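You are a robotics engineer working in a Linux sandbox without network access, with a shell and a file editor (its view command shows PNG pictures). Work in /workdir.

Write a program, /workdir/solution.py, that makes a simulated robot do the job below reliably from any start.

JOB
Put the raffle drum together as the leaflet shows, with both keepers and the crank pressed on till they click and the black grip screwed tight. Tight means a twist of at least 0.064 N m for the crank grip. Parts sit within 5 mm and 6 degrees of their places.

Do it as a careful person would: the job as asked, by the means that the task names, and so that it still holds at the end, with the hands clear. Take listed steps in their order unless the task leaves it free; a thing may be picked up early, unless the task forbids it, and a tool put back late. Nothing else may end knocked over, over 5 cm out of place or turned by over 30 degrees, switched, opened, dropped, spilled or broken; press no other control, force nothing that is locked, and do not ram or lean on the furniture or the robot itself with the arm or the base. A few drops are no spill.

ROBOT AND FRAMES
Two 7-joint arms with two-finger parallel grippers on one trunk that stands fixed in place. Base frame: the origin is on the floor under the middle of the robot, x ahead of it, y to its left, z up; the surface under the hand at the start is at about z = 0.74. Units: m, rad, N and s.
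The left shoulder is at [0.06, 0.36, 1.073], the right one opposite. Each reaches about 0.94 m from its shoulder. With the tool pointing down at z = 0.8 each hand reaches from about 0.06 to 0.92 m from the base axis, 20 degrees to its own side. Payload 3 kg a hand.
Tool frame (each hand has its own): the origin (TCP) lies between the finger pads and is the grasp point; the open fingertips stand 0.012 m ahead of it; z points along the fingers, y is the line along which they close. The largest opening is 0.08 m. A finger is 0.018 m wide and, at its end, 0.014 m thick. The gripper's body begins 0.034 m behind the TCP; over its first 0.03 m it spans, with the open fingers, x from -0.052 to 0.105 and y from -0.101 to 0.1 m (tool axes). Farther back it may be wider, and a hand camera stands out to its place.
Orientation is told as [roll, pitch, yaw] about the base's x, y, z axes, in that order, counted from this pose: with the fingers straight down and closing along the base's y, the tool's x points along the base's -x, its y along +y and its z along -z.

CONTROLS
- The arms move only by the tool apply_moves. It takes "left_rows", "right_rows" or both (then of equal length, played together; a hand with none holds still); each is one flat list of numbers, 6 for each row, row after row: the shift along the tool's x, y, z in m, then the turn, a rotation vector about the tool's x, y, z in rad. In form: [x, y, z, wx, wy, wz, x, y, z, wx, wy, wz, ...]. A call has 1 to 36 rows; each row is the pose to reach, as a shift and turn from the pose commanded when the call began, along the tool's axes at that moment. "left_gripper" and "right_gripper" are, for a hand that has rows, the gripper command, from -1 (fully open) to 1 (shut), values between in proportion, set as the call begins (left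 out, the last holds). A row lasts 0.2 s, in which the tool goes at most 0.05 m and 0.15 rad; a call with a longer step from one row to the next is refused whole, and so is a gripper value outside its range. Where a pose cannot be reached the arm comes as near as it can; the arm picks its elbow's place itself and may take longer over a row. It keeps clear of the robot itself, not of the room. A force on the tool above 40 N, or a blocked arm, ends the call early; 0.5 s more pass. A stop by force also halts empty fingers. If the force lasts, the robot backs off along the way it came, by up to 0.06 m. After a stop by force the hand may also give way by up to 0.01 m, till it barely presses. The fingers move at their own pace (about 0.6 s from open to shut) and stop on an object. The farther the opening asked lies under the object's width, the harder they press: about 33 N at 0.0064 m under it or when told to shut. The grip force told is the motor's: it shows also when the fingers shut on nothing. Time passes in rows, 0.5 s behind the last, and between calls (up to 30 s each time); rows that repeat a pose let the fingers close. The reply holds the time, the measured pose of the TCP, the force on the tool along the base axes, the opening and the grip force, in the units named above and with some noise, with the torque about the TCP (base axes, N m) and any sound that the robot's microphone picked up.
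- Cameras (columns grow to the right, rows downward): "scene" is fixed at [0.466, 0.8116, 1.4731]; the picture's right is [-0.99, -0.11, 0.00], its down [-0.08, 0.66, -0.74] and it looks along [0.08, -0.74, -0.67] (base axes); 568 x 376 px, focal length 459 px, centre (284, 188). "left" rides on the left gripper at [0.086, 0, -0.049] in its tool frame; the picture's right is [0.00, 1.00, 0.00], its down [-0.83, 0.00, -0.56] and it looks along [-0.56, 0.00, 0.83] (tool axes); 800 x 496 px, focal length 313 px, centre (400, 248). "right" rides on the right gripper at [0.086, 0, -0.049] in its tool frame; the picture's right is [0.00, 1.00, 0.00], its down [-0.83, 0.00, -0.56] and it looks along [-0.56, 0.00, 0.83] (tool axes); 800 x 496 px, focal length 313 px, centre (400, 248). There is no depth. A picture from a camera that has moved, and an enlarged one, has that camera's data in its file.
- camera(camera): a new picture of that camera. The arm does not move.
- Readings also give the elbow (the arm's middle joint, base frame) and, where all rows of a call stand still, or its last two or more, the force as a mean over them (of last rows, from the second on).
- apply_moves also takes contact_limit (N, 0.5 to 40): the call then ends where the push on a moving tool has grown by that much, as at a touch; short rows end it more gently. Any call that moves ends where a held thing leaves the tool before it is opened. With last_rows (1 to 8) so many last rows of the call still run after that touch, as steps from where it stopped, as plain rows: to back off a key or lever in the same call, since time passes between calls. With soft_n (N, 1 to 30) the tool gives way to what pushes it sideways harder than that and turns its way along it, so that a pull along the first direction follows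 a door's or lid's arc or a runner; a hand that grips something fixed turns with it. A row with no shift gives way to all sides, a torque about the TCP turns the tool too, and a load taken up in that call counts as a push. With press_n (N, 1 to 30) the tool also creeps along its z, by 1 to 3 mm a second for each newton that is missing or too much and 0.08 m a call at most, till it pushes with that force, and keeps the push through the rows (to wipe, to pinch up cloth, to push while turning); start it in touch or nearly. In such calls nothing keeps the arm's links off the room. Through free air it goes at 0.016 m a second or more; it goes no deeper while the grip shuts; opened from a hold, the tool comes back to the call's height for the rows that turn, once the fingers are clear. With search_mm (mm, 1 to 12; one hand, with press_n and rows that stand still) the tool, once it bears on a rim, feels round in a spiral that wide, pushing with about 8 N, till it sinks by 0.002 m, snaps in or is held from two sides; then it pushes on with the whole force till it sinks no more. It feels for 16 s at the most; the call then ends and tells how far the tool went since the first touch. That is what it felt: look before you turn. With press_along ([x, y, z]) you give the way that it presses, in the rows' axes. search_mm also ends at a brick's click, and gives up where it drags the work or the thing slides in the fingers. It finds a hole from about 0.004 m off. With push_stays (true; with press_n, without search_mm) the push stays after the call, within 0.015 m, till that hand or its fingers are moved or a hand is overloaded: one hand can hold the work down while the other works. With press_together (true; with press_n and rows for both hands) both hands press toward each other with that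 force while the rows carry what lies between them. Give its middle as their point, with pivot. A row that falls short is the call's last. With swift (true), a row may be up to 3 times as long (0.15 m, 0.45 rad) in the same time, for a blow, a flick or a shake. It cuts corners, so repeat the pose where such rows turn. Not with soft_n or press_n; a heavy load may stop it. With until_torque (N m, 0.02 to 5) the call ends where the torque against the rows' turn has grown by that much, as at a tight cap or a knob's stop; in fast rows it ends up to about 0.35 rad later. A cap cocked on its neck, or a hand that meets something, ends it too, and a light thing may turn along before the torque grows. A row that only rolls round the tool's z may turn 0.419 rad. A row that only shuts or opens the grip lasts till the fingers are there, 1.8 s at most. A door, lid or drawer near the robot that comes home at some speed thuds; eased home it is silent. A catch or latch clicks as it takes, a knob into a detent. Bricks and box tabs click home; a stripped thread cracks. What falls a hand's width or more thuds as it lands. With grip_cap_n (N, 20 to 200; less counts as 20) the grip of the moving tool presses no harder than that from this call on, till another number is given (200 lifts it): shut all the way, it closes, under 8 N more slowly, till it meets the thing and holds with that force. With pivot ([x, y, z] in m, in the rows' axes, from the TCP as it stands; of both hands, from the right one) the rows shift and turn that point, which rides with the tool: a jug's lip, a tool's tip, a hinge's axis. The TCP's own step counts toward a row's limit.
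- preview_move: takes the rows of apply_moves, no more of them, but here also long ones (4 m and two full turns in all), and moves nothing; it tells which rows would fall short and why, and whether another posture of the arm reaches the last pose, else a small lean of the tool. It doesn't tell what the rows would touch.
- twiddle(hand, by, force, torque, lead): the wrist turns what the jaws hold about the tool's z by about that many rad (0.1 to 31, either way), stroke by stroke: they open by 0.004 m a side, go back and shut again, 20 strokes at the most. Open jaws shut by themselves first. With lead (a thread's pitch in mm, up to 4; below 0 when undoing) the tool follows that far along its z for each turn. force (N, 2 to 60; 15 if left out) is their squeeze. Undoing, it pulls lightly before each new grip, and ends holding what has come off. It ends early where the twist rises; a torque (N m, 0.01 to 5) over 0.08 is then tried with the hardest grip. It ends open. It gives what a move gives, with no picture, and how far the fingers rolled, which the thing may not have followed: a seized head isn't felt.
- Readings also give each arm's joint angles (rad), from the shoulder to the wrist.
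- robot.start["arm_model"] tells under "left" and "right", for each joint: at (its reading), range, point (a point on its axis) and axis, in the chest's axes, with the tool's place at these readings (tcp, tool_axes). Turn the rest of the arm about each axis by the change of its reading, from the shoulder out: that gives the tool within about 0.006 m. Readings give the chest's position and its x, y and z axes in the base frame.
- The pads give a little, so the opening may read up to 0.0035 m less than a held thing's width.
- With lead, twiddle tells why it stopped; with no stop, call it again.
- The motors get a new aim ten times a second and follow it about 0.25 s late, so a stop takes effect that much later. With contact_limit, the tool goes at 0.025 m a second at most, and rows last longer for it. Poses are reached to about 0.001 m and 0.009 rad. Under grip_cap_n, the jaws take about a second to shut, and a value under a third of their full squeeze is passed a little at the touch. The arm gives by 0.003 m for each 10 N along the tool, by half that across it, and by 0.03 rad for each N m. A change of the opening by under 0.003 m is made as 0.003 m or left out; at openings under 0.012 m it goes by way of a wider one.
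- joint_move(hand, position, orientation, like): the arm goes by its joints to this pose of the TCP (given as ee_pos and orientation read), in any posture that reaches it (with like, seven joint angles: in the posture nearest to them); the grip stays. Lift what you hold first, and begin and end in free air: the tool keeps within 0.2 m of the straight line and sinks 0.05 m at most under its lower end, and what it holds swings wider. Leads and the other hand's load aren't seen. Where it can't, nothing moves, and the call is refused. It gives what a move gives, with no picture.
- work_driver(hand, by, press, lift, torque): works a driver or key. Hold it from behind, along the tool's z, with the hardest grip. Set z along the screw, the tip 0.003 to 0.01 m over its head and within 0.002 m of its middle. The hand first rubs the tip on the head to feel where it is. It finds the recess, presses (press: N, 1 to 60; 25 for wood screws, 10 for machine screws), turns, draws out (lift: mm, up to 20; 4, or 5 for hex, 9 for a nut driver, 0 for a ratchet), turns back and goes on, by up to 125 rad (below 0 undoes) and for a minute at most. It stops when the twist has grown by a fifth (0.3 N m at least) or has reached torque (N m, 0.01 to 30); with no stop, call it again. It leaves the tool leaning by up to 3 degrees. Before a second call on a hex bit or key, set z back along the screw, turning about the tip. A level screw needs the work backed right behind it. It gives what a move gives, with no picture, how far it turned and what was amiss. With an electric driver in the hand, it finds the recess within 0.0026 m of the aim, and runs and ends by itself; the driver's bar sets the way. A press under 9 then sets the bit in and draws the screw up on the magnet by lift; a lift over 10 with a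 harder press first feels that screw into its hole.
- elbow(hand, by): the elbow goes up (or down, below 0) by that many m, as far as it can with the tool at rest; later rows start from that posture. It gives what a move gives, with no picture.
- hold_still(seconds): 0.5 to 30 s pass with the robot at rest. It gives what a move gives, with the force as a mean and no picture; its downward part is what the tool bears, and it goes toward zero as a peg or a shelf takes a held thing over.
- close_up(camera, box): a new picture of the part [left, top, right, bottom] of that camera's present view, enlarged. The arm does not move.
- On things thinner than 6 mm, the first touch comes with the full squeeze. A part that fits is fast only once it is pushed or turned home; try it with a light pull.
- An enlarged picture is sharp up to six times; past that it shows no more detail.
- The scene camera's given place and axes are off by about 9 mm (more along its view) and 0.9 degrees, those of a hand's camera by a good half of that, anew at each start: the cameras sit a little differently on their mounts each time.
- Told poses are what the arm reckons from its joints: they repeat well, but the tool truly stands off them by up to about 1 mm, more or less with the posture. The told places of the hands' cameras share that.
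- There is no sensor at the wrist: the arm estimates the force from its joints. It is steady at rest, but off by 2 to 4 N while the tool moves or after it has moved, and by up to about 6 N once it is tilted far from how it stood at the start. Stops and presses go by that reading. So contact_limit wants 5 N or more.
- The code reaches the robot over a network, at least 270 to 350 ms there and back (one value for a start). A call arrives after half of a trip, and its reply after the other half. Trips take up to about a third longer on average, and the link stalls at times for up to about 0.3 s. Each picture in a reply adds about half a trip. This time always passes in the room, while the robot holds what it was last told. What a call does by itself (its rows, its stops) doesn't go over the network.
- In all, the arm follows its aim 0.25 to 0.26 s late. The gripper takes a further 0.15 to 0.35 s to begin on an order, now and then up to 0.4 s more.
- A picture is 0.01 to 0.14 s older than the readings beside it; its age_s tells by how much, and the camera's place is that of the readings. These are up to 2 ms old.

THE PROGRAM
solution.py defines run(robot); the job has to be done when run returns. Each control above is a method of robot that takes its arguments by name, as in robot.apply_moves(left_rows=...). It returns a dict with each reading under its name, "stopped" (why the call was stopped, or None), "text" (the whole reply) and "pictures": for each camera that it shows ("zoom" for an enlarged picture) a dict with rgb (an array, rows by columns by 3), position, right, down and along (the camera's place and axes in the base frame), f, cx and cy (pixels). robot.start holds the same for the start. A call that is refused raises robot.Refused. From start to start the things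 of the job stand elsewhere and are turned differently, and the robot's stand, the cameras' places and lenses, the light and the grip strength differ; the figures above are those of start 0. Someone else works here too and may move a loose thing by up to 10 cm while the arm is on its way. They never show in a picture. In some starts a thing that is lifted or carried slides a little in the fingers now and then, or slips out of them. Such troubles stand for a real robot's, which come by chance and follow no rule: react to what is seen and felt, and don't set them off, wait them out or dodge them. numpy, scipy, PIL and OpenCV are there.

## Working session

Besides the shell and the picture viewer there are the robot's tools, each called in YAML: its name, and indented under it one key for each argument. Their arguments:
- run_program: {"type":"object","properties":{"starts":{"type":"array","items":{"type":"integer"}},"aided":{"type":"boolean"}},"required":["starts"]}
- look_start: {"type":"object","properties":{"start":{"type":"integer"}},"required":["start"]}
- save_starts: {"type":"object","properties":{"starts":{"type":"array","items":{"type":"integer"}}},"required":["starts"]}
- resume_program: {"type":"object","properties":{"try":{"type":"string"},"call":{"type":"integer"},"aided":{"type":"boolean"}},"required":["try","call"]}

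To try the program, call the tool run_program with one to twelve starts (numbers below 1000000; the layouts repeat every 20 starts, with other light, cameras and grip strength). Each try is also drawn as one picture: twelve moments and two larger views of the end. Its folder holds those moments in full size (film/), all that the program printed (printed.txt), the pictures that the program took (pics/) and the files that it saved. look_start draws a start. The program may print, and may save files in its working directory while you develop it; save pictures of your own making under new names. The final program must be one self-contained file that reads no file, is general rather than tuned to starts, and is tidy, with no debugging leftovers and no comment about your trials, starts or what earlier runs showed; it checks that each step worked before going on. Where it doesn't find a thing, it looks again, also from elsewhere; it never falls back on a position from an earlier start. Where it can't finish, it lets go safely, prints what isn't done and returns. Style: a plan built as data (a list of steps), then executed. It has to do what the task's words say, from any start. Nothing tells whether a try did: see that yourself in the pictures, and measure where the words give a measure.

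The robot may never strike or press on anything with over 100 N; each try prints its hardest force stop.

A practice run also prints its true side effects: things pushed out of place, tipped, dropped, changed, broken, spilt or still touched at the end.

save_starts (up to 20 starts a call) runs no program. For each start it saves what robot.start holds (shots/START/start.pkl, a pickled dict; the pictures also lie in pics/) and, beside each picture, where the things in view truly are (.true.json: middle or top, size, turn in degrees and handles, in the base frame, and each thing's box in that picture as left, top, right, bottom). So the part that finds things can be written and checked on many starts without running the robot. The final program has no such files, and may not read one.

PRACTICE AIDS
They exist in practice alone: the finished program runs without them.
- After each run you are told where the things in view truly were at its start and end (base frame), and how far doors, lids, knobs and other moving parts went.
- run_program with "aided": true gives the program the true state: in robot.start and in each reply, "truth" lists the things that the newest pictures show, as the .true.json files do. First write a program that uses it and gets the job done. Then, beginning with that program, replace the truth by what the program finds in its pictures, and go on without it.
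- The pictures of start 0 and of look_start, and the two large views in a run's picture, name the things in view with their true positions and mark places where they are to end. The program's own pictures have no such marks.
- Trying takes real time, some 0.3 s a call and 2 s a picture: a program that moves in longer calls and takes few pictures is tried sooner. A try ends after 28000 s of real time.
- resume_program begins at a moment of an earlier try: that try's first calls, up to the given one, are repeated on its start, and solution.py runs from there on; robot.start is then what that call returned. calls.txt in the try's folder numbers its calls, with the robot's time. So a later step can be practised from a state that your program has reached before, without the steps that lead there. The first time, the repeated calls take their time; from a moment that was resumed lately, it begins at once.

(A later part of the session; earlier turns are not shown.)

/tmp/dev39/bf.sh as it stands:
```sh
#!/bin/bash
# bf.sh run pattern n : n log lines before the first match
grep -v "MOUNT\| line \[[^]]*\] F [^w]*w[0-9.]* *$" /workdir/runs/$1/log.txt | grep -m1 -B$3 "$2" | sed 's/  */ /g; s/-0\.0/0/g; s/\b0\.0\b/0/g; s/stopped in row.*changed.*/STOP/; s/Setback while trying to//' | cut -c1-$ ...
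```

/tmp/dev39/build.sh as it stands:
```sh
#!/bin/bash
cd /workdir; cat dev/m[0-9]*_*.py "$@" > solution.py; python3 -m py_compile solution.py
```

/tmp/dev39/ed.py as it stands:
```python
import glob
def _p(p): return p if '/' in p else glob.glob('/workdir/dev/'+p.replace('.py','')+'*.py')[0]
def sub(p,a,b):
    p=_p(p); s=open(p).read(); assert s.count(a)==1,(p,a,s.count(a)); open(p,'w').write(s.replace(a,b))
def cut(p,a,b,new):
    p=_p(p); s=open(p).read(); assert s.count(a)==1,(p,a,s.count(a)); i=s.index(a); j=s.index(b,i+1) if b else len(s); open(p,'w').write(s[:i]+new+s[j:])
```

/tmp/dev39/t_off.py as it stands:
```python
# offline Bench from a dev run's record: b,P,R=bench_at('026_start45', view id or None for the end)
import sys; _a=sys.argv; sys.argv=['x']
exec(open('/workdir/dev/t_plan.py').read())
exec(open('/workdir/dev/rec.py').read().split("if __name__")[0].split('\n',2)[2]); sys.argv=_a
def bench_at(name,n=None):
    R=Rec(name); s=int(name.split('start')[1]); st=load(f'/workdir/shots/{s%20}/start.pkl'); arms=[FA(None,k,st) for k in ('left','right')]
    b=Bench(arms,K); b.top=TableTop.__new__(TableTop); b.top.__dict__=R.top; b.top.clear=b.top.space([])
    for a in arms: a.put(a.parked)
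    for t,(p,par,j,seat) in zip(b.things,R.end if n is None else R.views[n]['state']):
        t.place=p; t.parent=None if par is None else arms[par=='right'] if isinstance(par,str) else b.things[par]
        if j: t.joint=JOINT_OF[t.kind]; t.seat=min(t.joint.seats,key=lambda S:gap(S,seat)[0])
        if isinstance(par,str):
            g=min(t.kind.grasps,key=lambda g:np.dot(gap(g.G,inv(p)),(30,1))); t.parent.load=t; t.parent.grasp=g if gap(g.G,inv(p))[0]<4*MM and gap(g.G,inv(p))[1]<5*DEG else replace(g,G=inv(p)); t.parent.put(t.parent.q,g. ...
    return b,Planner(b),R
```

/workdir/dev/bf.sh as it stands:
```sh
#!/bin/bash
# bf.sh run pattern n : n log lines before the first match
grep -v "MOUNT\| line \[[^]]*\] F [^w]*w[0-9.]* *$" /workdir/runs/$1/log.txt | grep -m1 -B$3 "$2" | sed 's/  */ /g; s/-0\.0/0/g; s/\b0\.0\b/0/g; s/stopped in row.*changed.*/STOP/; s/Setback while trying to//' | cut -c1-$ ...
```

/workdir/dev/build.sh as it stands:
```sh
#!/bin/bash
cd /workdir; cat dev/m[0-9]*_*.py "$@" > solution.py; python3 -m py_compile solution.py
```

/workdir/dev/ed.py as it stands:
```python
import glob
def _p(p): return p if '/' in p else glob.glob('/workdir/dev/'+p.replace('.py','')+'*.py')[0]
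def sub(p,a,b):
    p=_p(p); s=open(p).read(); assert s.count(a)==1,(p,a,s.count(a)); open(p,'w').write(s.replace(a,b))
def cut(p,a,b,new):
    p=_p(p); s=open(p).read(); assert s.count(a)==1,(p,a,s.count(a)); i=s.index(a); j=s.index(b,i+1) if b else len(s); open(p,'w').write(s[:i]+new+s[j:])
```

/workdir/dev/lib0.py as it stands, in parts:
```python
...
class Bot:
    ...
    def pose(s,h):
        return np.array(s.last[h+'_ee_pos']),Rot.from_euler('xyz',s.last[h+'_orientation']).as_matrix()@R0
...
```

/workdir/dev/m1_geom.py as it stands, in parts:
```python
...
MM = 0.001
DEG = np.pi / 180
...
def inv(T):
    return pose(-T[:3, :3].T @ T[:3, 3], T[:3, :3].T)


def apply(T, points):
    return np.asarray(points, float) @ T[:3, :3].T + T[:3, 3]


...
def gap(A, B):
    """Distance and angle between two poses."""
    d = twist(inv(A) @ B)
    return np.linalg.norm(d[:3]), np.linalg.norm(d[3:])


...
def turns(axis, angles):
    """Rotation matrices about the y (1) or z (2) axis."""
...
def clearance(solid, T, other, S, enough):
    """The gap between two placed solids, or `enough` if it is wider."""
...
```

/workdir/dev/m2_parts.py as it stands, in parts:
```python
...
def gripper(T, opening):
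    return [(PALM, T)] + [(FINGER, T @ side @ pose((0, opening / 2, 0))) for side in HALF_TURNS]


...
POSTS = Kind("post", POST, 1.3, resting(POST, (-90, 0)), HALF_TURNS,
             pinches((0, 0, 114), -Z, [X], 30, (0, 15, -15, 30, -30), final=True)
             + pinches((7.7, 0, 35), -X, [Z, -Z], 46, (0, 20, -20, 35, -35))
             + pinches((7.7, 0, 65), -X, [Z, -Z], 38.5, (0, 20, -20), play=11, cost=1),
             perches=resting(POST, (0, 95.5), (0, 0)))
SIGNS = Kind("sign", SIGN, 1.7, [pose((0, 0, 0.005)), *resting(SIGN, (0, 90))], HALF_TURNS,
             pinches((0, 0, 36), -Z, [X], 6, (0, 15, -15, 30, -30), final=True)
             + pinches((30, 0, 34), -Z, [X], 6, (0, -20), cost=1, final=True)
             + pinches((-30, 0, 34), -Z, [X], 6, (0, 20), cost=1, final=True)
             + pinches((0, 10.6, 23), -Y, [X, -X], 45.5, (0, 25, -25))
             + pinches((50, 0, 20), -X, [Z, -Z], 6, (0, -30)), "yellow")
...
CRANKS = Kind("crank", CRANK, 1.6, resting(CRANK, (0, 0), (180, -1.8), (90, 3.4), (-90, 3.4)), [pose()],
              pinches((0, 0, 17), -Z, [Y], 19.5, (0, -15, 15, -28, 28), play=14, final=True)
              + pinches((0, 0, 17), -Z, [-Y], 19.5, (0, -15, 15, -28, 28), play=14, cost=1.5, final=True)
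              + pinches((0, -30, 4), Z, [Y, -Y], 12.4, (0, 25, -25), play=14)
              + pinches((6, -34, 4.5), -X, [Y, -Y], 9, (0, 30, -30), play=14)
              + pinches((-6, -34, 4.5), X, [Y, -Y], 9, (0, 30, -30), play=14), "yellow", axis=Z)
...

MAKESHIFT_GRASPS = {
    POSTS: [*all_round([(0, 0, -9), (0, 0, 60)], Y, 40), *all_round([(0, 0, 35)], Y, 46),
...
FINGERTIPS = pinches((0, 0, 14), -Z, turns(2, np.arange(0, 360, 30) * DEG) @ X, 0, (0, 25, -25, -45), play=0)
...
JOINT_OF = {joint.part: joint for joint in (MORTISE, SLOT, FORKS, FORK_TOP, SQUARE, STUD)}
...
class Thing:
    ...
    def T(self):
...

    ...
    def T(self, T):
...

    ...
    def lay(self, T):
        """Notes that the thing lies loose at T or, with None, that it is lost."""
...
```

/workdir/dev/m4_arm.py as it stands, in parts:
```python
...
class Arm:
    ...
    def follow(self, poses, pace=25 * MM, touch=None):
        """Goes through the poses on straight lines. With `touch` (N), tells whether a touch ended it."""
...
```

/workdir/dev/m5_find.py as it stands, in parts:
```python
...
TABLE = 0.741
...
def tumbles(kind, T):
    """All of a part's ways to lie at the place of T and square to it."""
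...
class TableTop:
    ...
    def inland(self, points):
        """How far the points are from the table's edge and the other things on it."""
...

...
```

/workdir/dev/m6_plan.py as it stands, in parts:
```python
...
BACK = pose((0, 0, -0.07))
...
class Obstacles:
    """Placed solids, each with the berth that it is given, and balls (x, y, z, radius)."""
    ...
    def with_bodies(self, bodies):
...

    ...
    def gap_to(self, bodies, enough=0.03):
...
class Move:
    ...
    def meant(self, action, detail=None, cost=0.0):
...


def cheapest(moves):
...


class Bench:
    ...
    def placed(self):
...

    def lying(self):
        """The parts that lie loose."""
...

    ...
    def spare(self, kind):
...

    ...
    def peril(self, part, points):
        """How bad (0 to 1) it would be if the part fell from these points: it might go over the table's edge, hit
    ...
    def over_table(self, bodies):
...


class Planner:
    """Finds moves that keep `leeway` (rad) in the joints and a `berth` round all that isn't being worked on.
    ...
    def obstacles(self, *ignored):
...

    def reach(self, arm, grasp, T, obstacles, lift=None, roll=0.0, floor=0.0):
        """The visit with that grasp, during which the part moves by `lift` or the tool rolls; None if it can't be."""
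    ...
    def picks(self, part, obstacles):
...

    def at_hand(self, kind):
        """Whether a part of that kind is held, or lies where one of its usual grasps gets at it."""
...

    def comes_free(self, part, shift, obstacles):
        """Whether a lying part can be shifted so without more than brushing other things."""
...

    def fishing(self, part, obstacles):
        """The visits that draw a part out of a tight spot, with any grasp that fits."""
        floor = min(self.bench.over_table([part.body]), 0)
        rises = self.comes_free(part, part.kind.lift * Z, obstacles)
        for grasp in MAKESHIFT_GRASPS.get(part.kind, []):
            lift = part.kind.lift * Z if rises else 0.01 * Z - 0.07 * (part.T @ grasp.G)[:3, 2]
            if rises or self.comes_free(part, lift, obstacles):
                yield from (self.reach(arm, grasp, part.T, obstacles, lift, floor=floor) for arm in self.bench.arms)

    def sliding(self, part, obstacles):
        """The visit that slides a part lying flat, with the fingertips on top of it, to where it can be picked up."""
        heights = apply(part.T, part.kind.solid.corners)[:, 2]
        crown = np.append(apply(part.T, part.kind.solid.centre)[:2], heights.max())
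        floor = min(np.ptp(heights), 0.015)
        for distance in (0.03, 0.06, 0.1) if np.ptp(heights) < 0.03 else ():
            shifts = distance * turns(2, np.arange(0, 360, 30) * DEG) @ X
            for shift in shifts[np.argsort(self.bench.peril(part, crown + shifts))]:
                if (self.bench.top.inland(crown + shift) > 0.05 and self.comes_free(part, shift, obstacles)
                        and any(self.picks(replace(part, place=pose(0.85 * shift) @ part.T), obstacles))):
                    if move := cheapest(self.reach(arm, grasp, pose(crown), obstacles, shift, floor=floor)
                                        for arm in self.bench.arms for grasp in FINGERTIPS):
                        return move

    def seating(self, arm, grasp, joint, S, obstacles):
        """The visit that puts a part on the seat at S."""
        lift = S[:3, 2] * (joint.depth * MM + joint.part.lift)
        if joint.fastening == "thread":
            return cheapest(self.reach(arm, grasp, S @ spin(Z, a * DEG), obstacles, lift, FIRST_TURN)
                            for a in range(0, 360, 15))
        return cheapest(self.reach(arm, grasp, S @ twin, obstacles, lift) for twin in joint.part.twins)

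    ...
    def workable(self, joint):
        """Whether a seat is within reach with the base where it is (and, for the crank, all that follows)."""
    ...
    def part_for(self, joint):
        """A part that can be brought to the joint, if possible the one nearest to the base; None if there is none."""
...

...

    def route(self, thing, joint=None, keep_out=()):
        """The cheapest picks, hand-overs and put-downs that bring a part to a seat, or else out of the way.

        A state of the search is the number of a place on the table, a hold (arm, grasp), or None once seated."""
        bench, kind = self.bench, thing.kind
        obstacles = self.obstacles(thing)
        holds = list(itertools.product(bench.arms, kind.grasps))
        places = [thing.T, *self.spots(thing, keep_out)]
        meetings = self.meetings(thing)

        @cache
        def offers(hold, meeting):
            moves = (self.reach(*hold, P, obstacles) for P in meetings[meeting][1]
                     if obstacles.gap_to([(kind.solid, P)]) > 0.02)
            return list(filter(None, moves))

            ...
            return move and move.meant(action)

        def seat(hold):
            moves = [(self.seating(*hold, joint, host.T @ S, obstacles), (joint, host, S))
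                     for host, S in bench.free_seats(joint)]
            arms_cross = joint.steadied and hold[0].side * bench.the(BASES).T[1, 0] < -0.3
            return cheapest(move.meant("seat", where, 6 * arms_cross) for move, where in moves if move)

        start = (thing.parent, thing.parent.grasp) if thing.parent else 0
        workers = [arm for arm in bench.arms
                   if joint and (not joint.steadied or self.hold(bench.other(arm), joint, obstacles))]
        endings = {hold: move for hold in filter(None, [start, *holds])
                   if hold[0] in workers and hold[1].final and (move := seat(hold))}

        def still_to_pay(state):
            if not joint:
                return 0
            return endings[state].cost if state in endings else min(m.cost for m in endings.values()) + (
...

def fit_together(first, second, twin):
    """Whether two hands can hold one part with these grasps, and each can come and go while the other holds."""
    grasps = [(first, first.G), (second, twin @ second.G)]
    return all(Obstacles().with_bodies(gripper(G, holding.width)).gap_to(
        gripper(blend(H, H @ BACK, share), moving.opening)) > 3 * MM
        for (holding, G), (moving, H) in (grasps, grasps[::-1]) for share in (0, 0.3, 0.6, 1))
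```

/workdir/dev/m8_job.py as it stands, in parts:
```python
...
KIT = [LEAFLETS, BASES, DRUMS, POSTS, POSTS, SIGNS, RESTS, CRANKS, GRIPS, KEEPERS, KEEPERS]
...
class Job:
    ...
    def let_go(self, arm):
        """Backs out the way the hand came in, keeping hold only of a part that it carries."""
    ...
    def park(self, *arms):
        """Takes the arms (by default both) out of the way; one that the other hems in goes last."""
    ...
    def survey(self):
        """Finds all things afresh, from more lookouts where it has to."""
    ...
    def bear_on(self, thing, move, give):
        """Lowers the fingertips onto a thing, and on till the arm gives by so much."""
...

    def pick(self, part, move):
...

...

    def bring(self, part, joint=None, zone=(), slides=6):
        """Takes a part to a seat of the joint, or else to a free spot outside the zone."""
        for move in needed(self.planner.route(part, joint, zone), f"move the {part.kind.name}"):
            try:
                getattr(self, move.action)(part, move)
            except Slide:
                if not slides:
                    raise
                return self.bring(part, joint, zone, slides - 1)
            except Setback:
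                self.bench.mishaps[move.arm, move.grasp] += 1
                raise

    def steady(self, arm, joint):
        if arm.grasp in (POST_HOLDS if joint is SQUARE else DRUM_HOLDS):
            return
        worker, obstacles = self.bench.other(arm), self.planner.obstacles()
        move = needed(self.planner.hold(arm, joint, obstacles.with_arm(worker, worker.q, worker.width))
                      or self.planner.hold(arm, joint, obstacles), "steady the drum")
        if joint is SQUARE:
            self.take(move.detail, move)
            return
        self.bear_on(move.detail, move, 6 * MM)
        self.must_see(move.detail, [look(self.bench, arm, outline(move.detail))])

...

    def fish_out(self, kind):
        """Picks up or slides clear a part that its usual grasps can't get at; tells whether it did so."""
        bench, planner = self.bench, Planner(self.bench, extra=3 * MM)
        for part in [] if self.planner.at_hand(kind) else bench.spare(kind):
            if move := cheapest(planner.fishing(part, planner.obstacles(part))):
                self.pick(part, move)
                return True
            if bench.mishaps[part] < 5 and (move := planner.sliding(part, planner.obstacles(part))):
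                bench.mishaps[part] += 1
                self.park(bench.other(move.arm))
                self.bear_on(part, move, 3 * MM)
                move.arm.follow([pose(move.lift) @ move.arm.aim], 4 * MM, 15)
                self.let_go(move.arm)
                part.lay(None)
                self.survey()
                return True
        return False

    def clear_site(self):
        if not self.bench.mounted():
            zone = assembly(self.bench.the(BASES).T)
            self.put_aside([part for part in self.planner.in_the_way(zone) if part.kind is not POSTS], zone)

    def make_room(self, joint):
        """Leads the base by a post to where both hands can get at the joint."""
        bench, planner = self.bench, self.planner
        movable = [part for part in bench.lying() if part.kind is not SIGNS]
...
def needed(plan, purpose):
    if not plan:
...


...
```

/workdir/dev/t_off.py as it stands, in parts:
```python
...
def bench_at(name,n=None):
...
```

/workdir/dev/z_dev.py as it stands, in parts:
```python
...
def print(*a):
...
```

View /workdir/pics/a2.png

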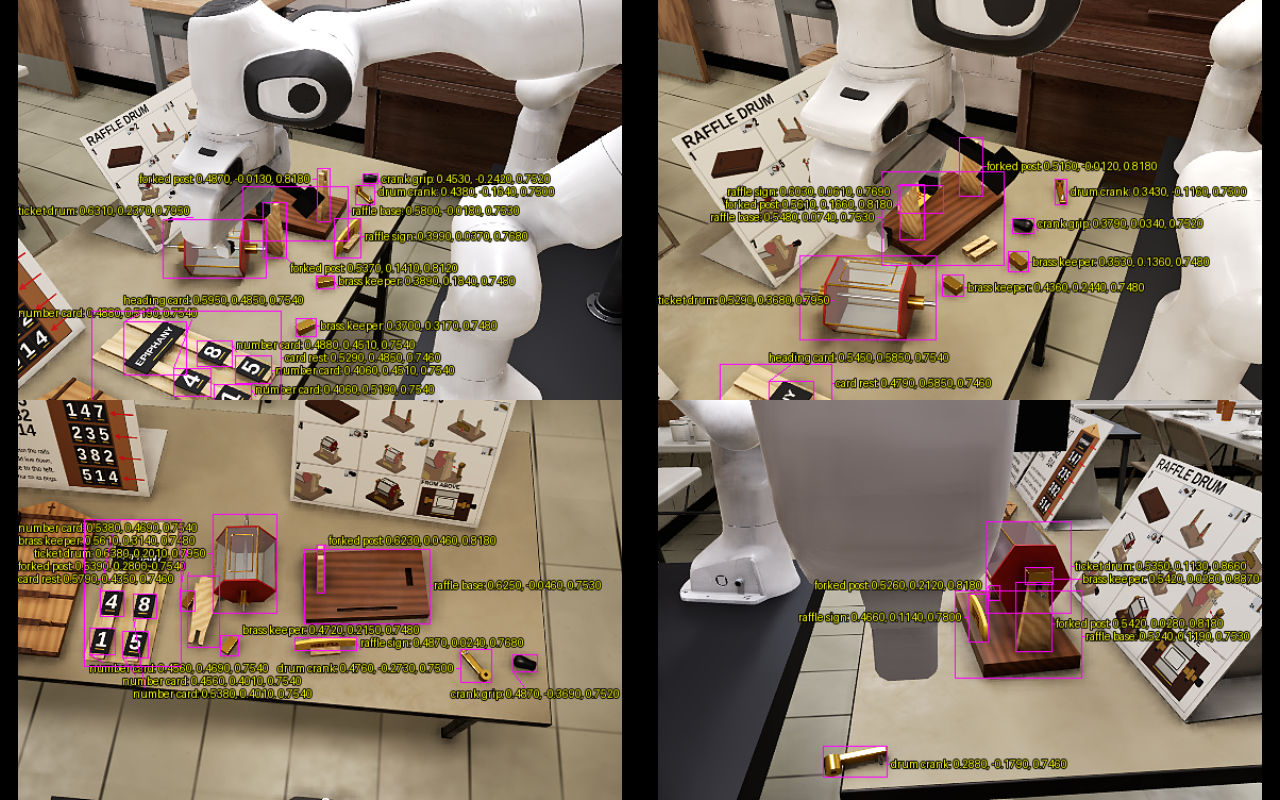

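```bash
cd /workdir && export OMP_NUM_THREADS=1 OPENBLAS_NUM_THREADS=1 && W=140 dev/bf.sh 040_start317 "fingers met something on the way to the crank" 9; grep "PICK crank" runs/040_start317/log.txt | tail -5 | cut -c1-90; sed -n '70,200p' dev/z_dev.py | cut -c1-250; cat > /tmp/s.py <<'E'
exec(open('/workdir/dev/t_off.py').read())
for s,K_ in ((307,SIGNS),(310,POSTS)):
    b,P,R=bench_at('040_start%d'%s); t=b.spare(K_)[0]; j=JOINT_OF[K_]; Q=Planner(b,extra=3*MM)
    print(s,'at hand',P.at_hand(K_),'work',Planner(b,0.1).workable(j),'route',bool(P.part_for(j)),'fish',bool(cheapest(Q.fishing(t,Q.obstacles(t)))),'slide',bool(Q.sliding(t,Q.obstacles(t))))
    for o in b.placed():
        if o is not t and (any(P.picks(t,P.obstacles(t,o))) or any(Q.fishing(t,Q.obstacles(t,o)))): print('  free without',o.kind.name,any(P.picks(t,P.obstacles(t,o))))
E
python /tmp/s.py
```

```text
2504.5 sight keeper [270, 272, 274, 276] 0.89/1.00 [0.3 -0.2 -0.1 | -0.1 0.1 0.1] seat[-0.1 1.1 -0.3 | -0.4 -1.1 0.2]
2504.5 on_a_seat crank 0.25 False
2504.5 search crank [[0.26, -0.182, 0.74]] True
2536.1 examine crank [277, 278, 279, 280] ([0.259, -0.178, 0.751], [0.92, 0.05, -0.39])
2536.1 PICK crank left g[] c1.9 at[0.259, -0.178, 0.751]
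2536.1 TAKE crank left g[] c1.9 at[0.259, -0.178, 0.751]
2567.8 . l jaws [0.2 -0.2 0.2 | -0.2 -0.2 0.2] F [-0.7, 0.8, -0.3] w17.7 
2573.4 sight crank [281] 0.70/1.00 [-2.2 0.9 -2.1 | -0.2 0 0.1] 
2579.9 . l touch [0.1 0.1 -8.3 | -0.4 0 -0.1] F [0.1, -0.2, 1.8] w17.7 STOP
2579.9 PRINT  press the crank on till it clicks: the fingers met something on the way to the crank.
2536.1   PICK crank left g[] c1.9 at[0.259, -0.178, 0.751]
2615.4   PICK crank left g[] c1.9 at[0.259, -0.178, 0.75]
2671.7   PICK crank left g[] c1.9 at[0.259, -0.177, 0.751]
2730.9   PICK crank left g[] c1.9 at[0.259, -0.177, 0.75]
2785.0   PICK crank left g[] c1.9 at[0.259, -0.177, 0.75]
def fit(*a, **k):
    f = _fit(*a, **k); _best.append(f.score); return f
_ll = sight_load
def sight_load(p, view):
    before = p.place; _best[:] = []; st = _state(); f = _ll(p, view); P = inv(view.tool) @ f.T
    log('load', p.kind.name, view.id, '%.2f %.2f' % (_best[0], f.score), _d(np.eye(4), P @ inv(before)), 'vs grasp', _d(np.eye(4), P @ p.parent.grasp.G), 'SLID%d' % len(_best) if len(_best) > 1 else '')
    _rec.append(('load', _J[0].bench.things.index(p), [view.id], st, P, f.score))
    return f
_oas = on_a_seat
def on_a_seat(bench, kind, views):
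    _best[:] = [0]; f = _oas(bench, kind, views); log('on_a_seat', kind.name, '%.2f' % max(_best), bool(f)); return f
_fr = find_roll; _ev = evidence; _evs = []
def evidence(*a, **k): _evs.append(_ev(*a, **k)); return _evs[-1]
def find_roll(bench, views):
    _evs[:] = []; _fr(bench, views); log('roll', np.round(_evs).tolist())
TRIES = 6
_search = search
def search(kind, *a, **k):
    f = _search(kind, *a, **k); log('search', kind.name, [T[:3, 3].round(3).tolist() for T in f[0]], f[1]); return f
_examine = examine
def examine(kind, T, views):
    f = _examine(kind, T, views); log('examine', kind.name, [v.id for v in views], f is not None and (f[:3, 3].round(3).tolist(), f[2, :3].round(2).tolist()))
    if f is not None: _rec.append(('examine', KIT.index(kind), [v.id for v in views], _state(), f, 1))
    return f
_h = off_seat
def off_seat(*a): r = _h(*a); log('height %.1f aside %.1f %.1f' % tuple(r[[2, 0, 1]] * 1000)); return r
_run = run
def run(robot):
    t0 = time.time()
    try: _run(robot)
    except Exception: log(traceback.format_exc()); builtins.print(traceback.format_exc()[-700:])
    finally:
        pickle.dump((_views, _rec, _J[0].bench.top and {k: v for k, v in _J[0].bench.top.__dict__.items() if k != 'views'}, _state(), {k: v for k, v in _J[0].bench.arms[0].readings.items() if k != 'pictures'}), open('rec.pkl', 'wb'))
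        log('END real %.0f cpu %.0f views %d' % (time.time() - t0, time.process_time(), len(_views)))
307 at hand False work True route False fish False slide False
  free without base True
310 at hand False work True route False fish False slide False
  free without drum False
```

```bash
cd /workdir && export OMP_NUM_THREADS=1 OPENBLAS_NUM_THREADS=1 && W=120 dev/bf.sh 040_start307 "fingers met something on the way to the post" 8; grep "DROP post" runs/040_start307/log.txt | tail -1| cut -c1-140; grep "PICK post\|examine post\|STOP\|stopped" runs/040_start307/log.txt | tail -14 | sed 's/  */ /g' | cut -c1-90; echo; grep "DROP post\|examine post\|sight post.* 0\.[0-4]\|PRINT" runs/040_start300/log.txt | sed 's/  */ /g; s/Setback while trying to [^:]*//' | sed -n '7,24p' | cut -c1-130
```

```text
 792.0 . r jaws [0 0 0 | 0 0 0.1] F [-2.2, -0.2, -1.9] w46.1 
 794.1 sight base [84] 0.99/0.64 [-0.6 0 -0.1 | 0 0 0] 
 794.1 sight post [84] 0.84/0.81 [0.1 -0.6 0 | -0.2 0.2 0.1] seat[0.1 -0.6 0 | -0.2 0.2 0.1]
 794.1 PICK post right g[] c0.6 at[0.503, -0.116, 0.766]
 794.1 TAKE post right g[] c0.6 at[0.503, -0.116, 0.766]
 800.4 . r jaws [-0.1 0.8 0.5 | 0 0 0.1] F [-1.9, 0.3, -1.2] w20.9 
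 806.1 sight post [85] 0.95/0.78 [-0.7 0 -1.8 | 0 -0.1 0] 
 811.5 . r touch [0.4 0.5 -12.0 | 0 -0.5 0] F [-3.0, 1.8, -0.4] w20.9 STOP
 811.5 PRINT  stand both posts in the base: the fingers met something on the way to the post.
 603.7     DROP post [0.559, -0.132, 0.86] TRUE [([0.407, -0.176, 0.746], 4.0, 90), ([0.547, -0.14, 0.762], 62.0, 96)]
 693.5 examine post [73, 74, 75, 76] ([0.503, -0.116, 0.766], [0.0, 1.0, -0.1])
 693.5 PICK post left g[5] c0.5 at[0.46, -0.172, 0.747]
 790.9 . r touch [-0.7 -0.3 -3.3 | -0.1 -0.2 0.2] F [-2.2, -0.3, -1.4] w29.9 stopped in ro
 794.1 PICK post right g[] c0.6 at[0.503, -0.116, 0.766]
 811.5 . r touch [0.4 0.5 -12.0 | 0.0 -0.5 -0.0] F [-3.0, 1.8, -0.4] w20.9 stopped in row 
 846.6 PICK post right g[] c0.6 at[0.5, -0.115, 0.766]
 865.5 . r touch [1.0 -0.1 -11.7 | 0.3 0.0 -0.2] F [-1.3, 2.2, -0.4] w21.2 stopped in row 
 902.0 PICK post right g[] c0.6 at[0.499, -0.114, 0.767]
 919.9 . r touch [0.5 0.6 -10.3 | -0.2 -0.8 0.3] F [-3.7, 2.4, 4.8] w20.9 stopped in row 1
 955.8 PICK post right g[] c0.6 at[0.497, -0.112, 0.767]
 973.6 . r touch [-0.0 0.6 -11.0 | 0.0 -0.5 -0.1] F [-1.9, 3.7, -0.7] w21.2 stopped in row
1007.3 PICK post right g[] c0.6 at[0.496, -0.111, 0.766]
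1145.0 . r touch [-4.9 -0.4 -20.9 | 0.1 0.2 0.0] F [-1.0, -1.1, -0.6] w29.9 stopped in row
1152.4 . r touch [-2.1 0.5 -2.2 | -0.1 -0.2 0.2] F [-0.2, 0.2, 0.2] w29.9 stopped in row 1

 185.5 sight post [19] 0.93/1.00 [-0.1 -0.2 -0.1 | 0.1 0.0 0.0] 
 185.5 sight post [18, 19] 0.92/1.00 [-0.0 0.1 0.0 | -0.1 0.0 0.0] 
 209.7 sight post [22] 0.90/0.95 [2.2 0.2 0.3 | 0.1 -0.5 0.2] 
 216.6 sight post [23] 0.95/1.00 [0.1 0.0 0.6 | 0.0 -0.0 0.0] 
 216.6 sight post [22, 23] 0.90/1.00 [0.2 0.0 0.1 | 0.0 0.1 0.0] 
 249.9 sight post [26] 0.96/0.81 [0.3 0.0 0.4 | -0.1 -0.0 0.0] seat[0.3 0.0 0.4 | -0.1 -0.0 0.0]
 272.1 sight post [28] 0.93/0.96 [0.3 -0.3 0.1 | 0.0 -0.0 -0.0] 
 272.1 sight post [27, 28] 0.89/1.00 [0.0 0.2 0.0 | 0.0 -0.0 0.0] 
 279.9 PRINT : the post slipped out of the fingers.
 316.1 sight post [30, 32, 34, 36] 0.89/1.00 [0.5 -0.4 0.8 | 0.2 -0.1 -0.0] seat[0.8 -0.4 1.1 | 0.0 -0.1 -0.0]
 346.7 examine post [37, 38, 39, 40] ([0.579, -0.029, 0.747], [1.0, -0.0, -0.0])
 380.8 sight post [41] 0.91/0.97 [-0.8 0.3 0.8 | -0.3 -0.0 -0.0] 
 386.9 sight post [42] 0.94/0.88 [0.3 0.4 0.3 | 0.0 -0.0 0.0] 
 386.9 sight post [41, 42] 0.87/0.95 [0.0 -0.2 0.0 | -0.1 -0.0 -0.0] 
 409.4 sight post [44] 0.81/0.94 [1.2 -0.0 -0.5 | -0.3 -0.0 0.1] 
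 415.5 sight post [45] 0.83/1.00 [-0.1 0.3 1.2 | 0.1 -0.0 -0.1] 
 415.5 sight post [44, 45] 0.88/1.00 [0.7 0.4 0.7 | 0.3 0.3 0.3] 
 433.8 DROP post [0.71, 0.057, 0.888] TRUE [([0.691, 0.239, 0.818], -84.0, 0), ([0.743, -0.018, 0.762], -84.0, 102)]
```

```bash
cd /workdir && cat dev/m3_vision.py | sed -n '1,200p'
```

```text
# ---------------------------------------------------------------- fitting solids to pictures

MOUNT = pose((0.0864, 0, -0.049), np.c_[Y, unit([-0.8268, 0, -0.5625]), unit([-0.5625, 0, 0.8268])])


class View:
    """A picture and the camera that took it; `fix` corrects the camera's told place.

    `scene` names the placed solids that may hide one another in it."""

    def __init__(self, picture, fix):
        self.rgb = cv2.GaussianBlur(np.asarray(picture["rgb"], np.float32), (0, 0), 0.8)
        self.f = float(picture["f"])
        self.middle = np.array([picture["cx"], picture["cy"]]) - 0.5
        self.size = np.array(self.rgb.shape[1::-1])
        self.told = frame(picture["position"], picture["along"], picture["right"])
        self.fix = fix
        self.scene = {}

    def onto(self, *things):
        """The same view, in which all but these things are screens."""
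        view = copy.copy(self)
        view.scene = {name: body for name, body in self.scene.items() if name not in things}
        return view

    @property
    def screens(self):
        return self.scene.values()

    @property
    def camera(self):
        return self.told @ self.fix

    @property
    def tool(self):
        return self.told @ inv(MOUNT)

    def project(self, points):
        local = apply(inv(self.camera), points)
        return self.f * local[..., :2] / np.maximum(local[..., 2:], 1e-3) + self.middle

    def inside(self, pixels, border=0):
        return np.all((pixels >= border) & (pixels <= self.size - 1 - border), axis=-1)

    def sample(self, pixels):
        return cv2.remap(self.rgb, pixels.astype(np.float32), None, cv2.INTER_LINEAR,
                         borderMode=cv2.BORDER_REPLICATE)

    def hidden(self, points, bodies, grow=1 * MM):
        out = np.zeros(len(points), bool)
        for solid, T in bodies:
            back = inv(T)
            out |= solid.hides(apply(back, self.camera[:3, 3]), apply(back, points), grow)
        return out

    def covered(self, bodies, grow=0):
        """A mask of the pixels that the placed solids cover."""
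        mask = np.zeros(self.rgb.shape[:2], np.uint8)
        for solid, T in bodies:
            for piece in solid.pieces:
                corners = self.project(apply(T, piece.corners)).clip(-1e4, 1e4).round().astype(np.int32)
                cv2.fillConvexPoly(mask, cv2.convexHull(corners), 1)
        return cv2.dilate(mask, np.ones((2 * grow + 1,) * 2)) > 0

    def uncovered(self, grow):
        return ~self.covered(self.screens, grow)

    @cached_property
    def tones(self):
        """Masks of the yellow and the black pixels, judged against the colour of the table."""
        table = np.median(self.rgb[:int(0.6 * self.size[1]):4, ::4], axis=(0, 1))
        r, g, b = np.moveaxis(np.log((self.rgb + 12) / (table + 12)), 2, 0)
        return {"yellow": (g - b > 0.3) & (r - g < 0.6 * (g - b)),
                "black": (r + g < -1.5) & (r - g < 0.12) & (g - b < 0.08)}


class Matches:
    """For the edge points of a solid in one view, the picture's edges within `reach` pixels."""

    def __init__(self, view, solid, T, reach, most=450):
        self.view = view
        at, along, outline = solid.seen_edges(apply(inv(T), view.camera[:3, 3]))
        points = apply(T, at)
        pixels = view.project(points)
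        tangent = view.project(apply(T, at + 0.1 * MM * along)) - pixels
        keep = np.flatnonzero(view.inside(pixels, 4) & ~view.hidden(points, view.screens))
        self.share = len(keep) / max(len(at), 1)
        keep = keep[np.unique(np.linspace(0, len(keep) - 1, min(most, len(keep))).astype(int))]
        self.at, self.outline, pixels, tangent = at[keep], outline[keep], pixels[keep], unit(tangent[keep])
        self.normal = tangent[:, ::-1] * (1, -1)
        self.places = self.strength = np.zeros((0, 3))
        if not len(keep):
            return
        steps = np.arange(-reach - 2, reach + 3)
        grid = pixels[:, None] + steps[:, None] * self.normal[:, None]
        profile = sum(view.sample(grid + k * tangent[:, None]) for k in (-2, 0, 2)) / 3
        profile *= 10 / np.sqrt(profile.mean(1, keepdims=True) + 10)
        slope = np.linalg.norm(profile[:, 2:] - profile[:, :-2], axis=2) / 2
        left, mid, right = slope[:, :-2], slope[:, 1:-1], slope[:, 2:]
        peak = (mid >= left) & (mid > right) & (mid > np.maximum(2.0, 0.25 * mid.max(1, keepdims=True)))
        offset = steps[2:-2] + 0.5 * (left - right) / np.minimum(left - 2 * mid + right, -1e-6)
        best = np.argsort(-mid * peak, axis=1)[:, :3]
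        self.strength = np.take_along_axis(mid * peak, best, 1)
        self.places = np.where(self.strength > 0, np.take_along_axis(offset, best, 1), 1e4)
        self.places += np.sum(pixels * self.normal, 1, keepdims=True)

    def misses(self, T):
        """Pixel distances to the nearest edges, their weights, and their rates by the pose."""
        view = self.view
        to_camera = inv(view.camera) @ T
        p = apply(to_camera, self.at)
        flat = p[:, :2] / p[:, 2:]
        all_misses = np.sum((view.f * flat + view.middle) * self.normal, 1, keepdims=True) - self.places
        nearest = np.abs(all_misses).argmin(1)[:, None]
        miss = np.take_along_axis(all_misses, nearest, 1)[:, 0]
        strength = np.take_along_axis(self.strength, nearest, 1)[:, 0]
        rate = np.c_[self.normal, -np.sum(self.normal * flat, 1)] * view.f / p[:, 2:]
        own = rate @ to_camera[:3, :3]
        weight = np.minimum(strength / 10, 1) * np.where(self.outline, 1, 0.6)
        return miss, weight, np.c_[own, np.cross(self.at, own)]


def trust(miss, width):
    return (1 - np.minimum((miss / width) ** 2, 1)) ** 2


@dataclass(order=True)
class Fit:
    T: np.ndarray = field(compare=False)
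    score: float
    share: float


def fit(solid, guess, views, slack, axes=None, reach=4 * MM, fine=0.4 * MM):
    """Moves a solid till its edges lie on the pictures' edges.

    `slack` is how far the guess may be off (mm along, degrees about the `axes`, by default the solid's
    own). The score is the share of the edge points in sight that found an edge."""
    T = guess
    A = np.eye(4) if axes is None else inv(axes) @ guess
    to_axes = np.kron(np.eye(2), A[:3, :3])
    to_axes[:3, 3:] = np.cross(A[:3, 3], A[:3, :3].T).T
    to_axes /= (np.repeat([MM, DEG], 3) * slack)[:, None]
    stiffness = to_axes.T @ to_axes
    scales = [v.f / max(np.linalg.norm(apply(T, solid.centre) - v.camera[:3, 3]), 0.03) for v in views]
    rounds = max(2, int(np.ceil(np.log(reach / fine) / np.log(1.7))) + 1)
    for width in [*np.geomspace(reach, fine, rounds), fine]:
        widths = [max(width * s, 2.0) for s in scales]
        matches = [Matches(v, solid, T, int(w + 2)) for v, w in zip(views, widths)]
        for _ in range(3):
            H, g = stiffness.copy(), stiffness @ twist(inv(guess) @ T)
            for m, w in zip(matches, widths):
                miss, weight, J = m.misses(T)
                weight = weight * trust(miss, w * 1.2) / (2 + 0.3 * w) ** 2
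                H += J.T @ (J * weight[:, None])
                g += J.T @ (miss * weight)
            step = -np.linalg.solve(H, g)
            T = T @ pose(step[:3], step[3:])
    hits = np.concatenate([np.abs(m.misses(T)[0]) < 0.75 * w for m, w in zip(matches, widths)])
    return Fit(T, float(hits.mean()) if len(hits) > 15 else 0.0, max(m.share for m in matches))


def best_fit(*rounds):
    """The best of a round of fits. While that leaves doubt the next round is tried, and has to do clearly better."""
    best = max(rounds[0])
    for fits in rounds[1:]:
        if best.score < 0.7 and best.share > 0.1 and (other := max(fits)).score > max(best.score + 0.1, 0.6):
            best = other
    return best


def evidence(solid, T, views, within=()):
    """Above zero where the pictures show most of the solid's edges at just that pose."""
    total = 0.0
    for view in views:
        width = max(1.2, 0.8 * MM * view.f / np.linalg.norm(apply(T, solid.centre) - view.camera[:3, 3]))
        matches = Matches(view, solid, T, int(width + 2), most=2000)
        miss, weight, _ = matches.misses(T)
        in_sight = ~view.hidden(apply(T, matches.at), within, -0.2 * MM)
        total += np.sum(((np.abs(miss) < width) * np.minimum(3 * weight, 1) - 0.45)[in_sight])
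    return total


def locate_camera(pictures, fix, reach, steps=0):
    """Corrects a hand camera's place on its mount from the outlines of the open pads."""
    views = [View(p, fix) for p in pictures]
    for view in views:
        view.told = MOUNT
    best = Fit(np.eye(4), 0, 0)
    for shift in sorted(itertools.product(range(-steps, steps + 1), repeat=3), key=np.linalg.norm):
        guess = pose(MOUNT[:3, :3] @ (np.array(shift) * (1, 1, 2) * reach))
        best = max(best, fit(OPEN_PADS, guess, views, (10, 10, 10, 0.6, 0.6, 0.6), reach=reach, fine=0.2 * MM))
        if best.score > 0.9:
            break
    return inv(MOUNT) @ inv(best.T) @ MOUNT @ fix, best.score
```

```bash
cd /workdir && export OMP_NUM_THREADS=1 OPENBLAS_NUM_THREADS=1 && python - <<'E'
exec(open('dev/ed.py').read())
# makeshift grasps: clear of the part itself; floor limited
cut('m6','''    def fishing(self, part, obstacles):''','''    def sliding(''','''    def fishing(self, part, obstacles):
        """The visits that draw a part out of a tight spot, with any grasp that fits."""
        floor = np.clip(self.bench.over_table([part.body]), -1.5 * MM, 0)
        rises = self.comes_free(part, part.kind.lift * Z, obstacles)
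        for grasp in makeshift_grasps(part.kind):
            lift = part.kind.lift * Z if rises else 0.01 * Z - 0.07 * (part.T @ grasp.G)[:3, 2]
            if rises or self.comes_free(part, lift, obstacles):
                yield from (self.reach(arm, grasp, part.T, obstacles, lift, floor=floor) for arm in self.bench.arms)

    def hemming(self, part):
        """The lying parts but for which a part could be picked up, each with the hand's bodies in that pick."""
        for other in self.bench.lying():
            if other is not part and clearance(*part.body, *other.body, 0.12) < 0.12:
                without = self.obstacles(part, other)
                if move := cheapest(self.picks(part, without)) or cheapest(self.fishing(part, without)):
                    tool = move.T @ move.grasp.G
                    yield other, gripper(tool, move.grasp.opening) + gripper(tool @ BACK, move.grasp.opening)

''')
sub('m6','''def fit_together(''','''@cache
def makeshift_grasps(kind):
    """Those of a part's all-round grasps to which the open hand gets without touching it."""
    part = Obstacles().with_bodies([(kind.solid, pose())])
    return [grasp for grasp in ALL_ROUND.get(kind, []) if all(
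        part.gap_to(gripper(grasp.G @ pose(-back * Z), grasp.opening), 2 * MM) > 1.5 * MM for back in (0, 0.02))]


def fit_together(''')
sub('m2','MAKESHIFT_GRASPS = {','ALL_ROUND = {')
cut('m8','''    def fish_out(self, kind):''','''    def clear_site(''','''    def fish_out(self, kind):
        """Frees a part that its usual grasps can't get at; tells whether it did anything to that end."""
        bench, planner = self.bench, Planner(self.bench, berth=0, extra=5 * MM)
        for part in [] if self.planner.at_hand(kind) else bench.spare(kind):
            if move := cheapest(planner.fishing(part, planner.obstacles(part))):
                self.make(move.meant("pick"), part)
                return True
            if bench.mishaps[part] < 5 and (move := planner.sliding(part, planner.obstacles(part))):
                self.slide(part, move)
                return True
            for other, zone in planner.hemming(part):
                if self.planner.route(other, keep_out=zone):
                    self.bring(other, zone=zone)
                    return True
        return False

    def slide(self, part, move):
        self.bench.mishaps[part] += 1
        self.park(self.bench.other(move.arm))
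        self.bear_on(part, move, 3 * MM)
        move.arm.follow([pose(move.lift) @ move.arm.aim], 4 * MM, 15)
        self.let_go(move.arm)
        part.lay(None)
        self.survey()

''')
cut('m8','''    def bring(self, part''','''    def steady(''','''    def make(self, move, part):
        """Carries a move out; a grasp that fails again and again is avoided from then on."""
        try:
            getattr(self, move.action)(part, move)
        except Setback as setback:
            self.bench.mishaps[move.arm, move.grasp] += not isinstance(setback, Slide)
            raise

    def bring(self, part, joint=None, zone=(), slides=6):
        """Takes a part to a seat of the joint, or else to a free spot outside the zone."""
        try:
            for move in needed(self.planner.route(part, joint, zone), f"move the {part.kind.name}"):
                self.make(move, part)
        except Slide:
            if not slides:
                raise
            self.bring(part, joint, zone, slides - 1)

''')
E
dev/build.sh dev/z_dev.py; cat > /tmp/s.py <<'E'
exec(open('/workdir/dev/t_off.py').read())
for k in ALL_ROUND: t0=time.time(); print(k.name,len(ALL_ROUND[k]),len(makeshift_grasps(k)),round(time.time()-t0,1),end='; ')
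print()
for s,K_,n in ((307,SIGNS,None),(310,POSTS,None),(317,CRANKS,None),(307,POSTS,85)):
    b,P,R=bench_at('040_start%d'%s,n); t=b.spare(K_)[0]; j=JOINT_OF[K_]; Q=Planner(b,berth=0,extra=5*MM); t0=time.time()
    m=cheapest(Q.fishing(t,Q.obstacles(t)))
    print(s,'at hand',P.at_hand(K_),'fish',m and (m.arm.name,round(m.cost,1),(m.grasp.G[:3,3]*1000).round(1),m.grasp.G[:3,2].round(2),m.grasp.width),[(o.kind.name,bool(P.route(o,keep_out=z))) for o,z in Q.hemming(t)] if not m else '',round(time.time()-t0))
    if m:
        t.parent,m.arm.load,m.arm.grasp=m.arm,t,m.grasp; t.place=inv(m.grasp.G)
        print('   ',[(x.action,x.arm.name,round(x.cost,1)) for x in P.route(t,j) or []])
E
python /tmp/s.py
```

```text
post 960 510 0.3; sign 840 474 0.3; keeper 840 840 0.3; crank 600 426 0.2; grip 360 354 0.2; 
307 at hand False fish ('left', np.float64(2.5), array([ 0. , 10.5, 23. ]), array([ 0., -1.,  0.]), 0.045)  1
    [('hand_over', 'right', np.float64(3.3)), ('hand_over', 'left', np.float64(1.9)), ('seat', 'left', np.float64(0.3))]
310 at hand False fish None [('drum', False)] 4
317 at hand False fish None [] 1
307 at hand False fish ('right', np.float64(0.6), array([  0.,   3., 100.]), array([-0., -1.,  0.]), 0.012)  2
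    []
```

```bash
cd /workdir && export OMP_NUM_THREADS=1 OPENBLAS_NUM_THREADS=1 && python - <<'E'
exec(open('dev/ed.py').read())
cut('m6','''    def sliding(self''','''    def seating(''','''    def fishing_on(self, part, obstacles):
        """The cheapest of these visits after which the part can be put down in a usual way, else the cheapest."""
        moves, unlike = sorted(filter(None, self.fishing(part, obstacles)), key=lambda move: move.cost), []
        for move in moves:
            if all(np.dot(gap(move.grasp.G, other.grasp.G), (40, 1.5)) > 1 for other in unlike):
                unlike.append(move)
        return next((move for move in unlike[:10] if self.route(part, hold=(move.arm, move.grasp))), cheapest(moves))

    def sliding(self, part, obstacles):
        """The visit that slides a low part, with the fingertips on top of it, to where it can be picked up."""
        solid, bench = part.kind.solid, self.bench
        points, middle = apply(part.T, solid.probes), apply(part.T, solid.centre)
        if np.ptp(points[:, 2]) > 0.04:
            return None
        settled = min(tumbles(part.kind, part.T), key=lambda T: gap(T, part.T)[1], default=part.T)
        length = 0.65 * solid.half_size.max() * part.T[:3, solid.half_size.argmax()]
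        crowns = [np.append(spot[:2], points[np.linalg.norm((points - spot)[:, :2], axis=1).argsort()[:40], 2].max())
                  for spot in (middle, middle + length, middle - length)]
        for distance, crown in itertools.product((0.03, 0.06, 0.1), crowns):
            shifts = distance * turns(2, np.arange(0, 360, 30) * DEG) @ X
            for shift in shifts[np.argsort(bench.peril(part, middle + shifts))]:
                if (bench.top.inland(middle + shift) > 0.05 and self.comes_free(part, shift, obstacles)
                        and any(self.picks(replace(part, place=pose(0.85 * shift) @ settled), obstacles))):
                    if move := cheapest(self.reach(arm, grasp, pose(crown), obstacles, shift,
                                                   floor=min(crown[2] - TABLE, 0.015) - 2 * MM)
                                        for arm in bench.arms for grasp in FINGERTIPS):
                        return move

''')
sub('m6','def route(self, thing, joint=None, keep_out=()):','def route(self, thing, joint=None, keep_out=(), hold=None):')
sub('m6','''        A state of the search is the number of a place on the table, a hold (arm, grasp), or None once seated."""
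        bench, kind = self.bench, thing.kind
''','''        A state of the search is the number of a place on the table, a hold (arm, grasp), or None once seated.
        It starts from the present state, or from the `hold` that is given."""
        bench, kind = self.bench, thing.kind
        start = hold or ((thing.parent, thing.parent.grasp) if thing.parent else 0)
''')
sub('m6','''        start = (thing.parent, thing.parent.grasp) if thing.parent else 0
        workers''','''        workers''')
sub('m8','if move := cheapest(planner.fishing(part, planner.obstacles(part))):','if move := planner.fishing_on(part, planner.obstacles(part)):')
E
dev/build.sh dev/z_dev.py; cat > /tmp/s.py <<'E'
exec(open('/workdir/dev/t_off.py').read())
print({k.name:len(k.solid.probes) for k in KIT})
for s,K_,n in ((307,SIGNS,None),(310,POSTS,None),(317,CRANKS,None),(307,POSTS,85)):
    b,P,R=bench_at('040_start%d'%s,n); t=b.spare(K_)[0]; j=JOINT_OF[K_]; Q=Planner(b,berth=0,extra=5*MM); t0=time.time()
    m=Q.fishing_on(t,Q.obstacles(t))
    print(s,'fish',m and (m.arm.name,round(m.cost,1),(m.grasp.G[:3,3]*1000).round(1),m.grasp.G[:3,2].round(2),m.grasp.width),round(time.time()-t0))
    if m:
        print('   ',[(x.action,x.arm.name,round(float(x.cost),1)) for x in P.route(t,j,hold=(m.arm,m.grasp)) or []])
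    else:
        m=Q.sliding(t,Q.obstacles(t)); print('   slide',m and (m.arm.name,m.T[:3,3].round(3),m.lift.round(3),m.grasp.G[:3,2].round(2)),round(time.time()-t0))
E
python /tmp/s.py
```

```text
{'leaflet': 143, 'base': 150, 'drum': 170, 'post': 170, 'sign': 162, 'sign rest': 154, 'crank': 170, 'grip': 170, 'keeper': 142}
307 fish ('left', np.float64(2.5), array([ 0. , 10.5, 23. ]), array([ 0., -1.,  0.]), 0.045) 1
    [('hand_over', 'right', 3.3), ('hand_over', 'left', 1.9), ('seat', 'left', 0.3)]
310 fish None 1
   slide ('left', array([0.539, 0.279, 0.772]), array([-0.026, -0.015,  0.   ]), array([ 0.,  0., -1.])) 1
317 fish None 1
   slide ('left', array([ 0.285, -0.179,  0.754]), array([0.052, 0.03 , 0.   ]), array([ 0.,  0., -1.])) 1
307 fish ('right', np.float64(0.6), array([ -0.,   3., 100.]), array([ 0., -1., -0.]), 0.012) 7
    [('hand_over', 'left', 3.0), ('hand_over', 'right', 2.8), ('seat', 'right', 0.6)]
```

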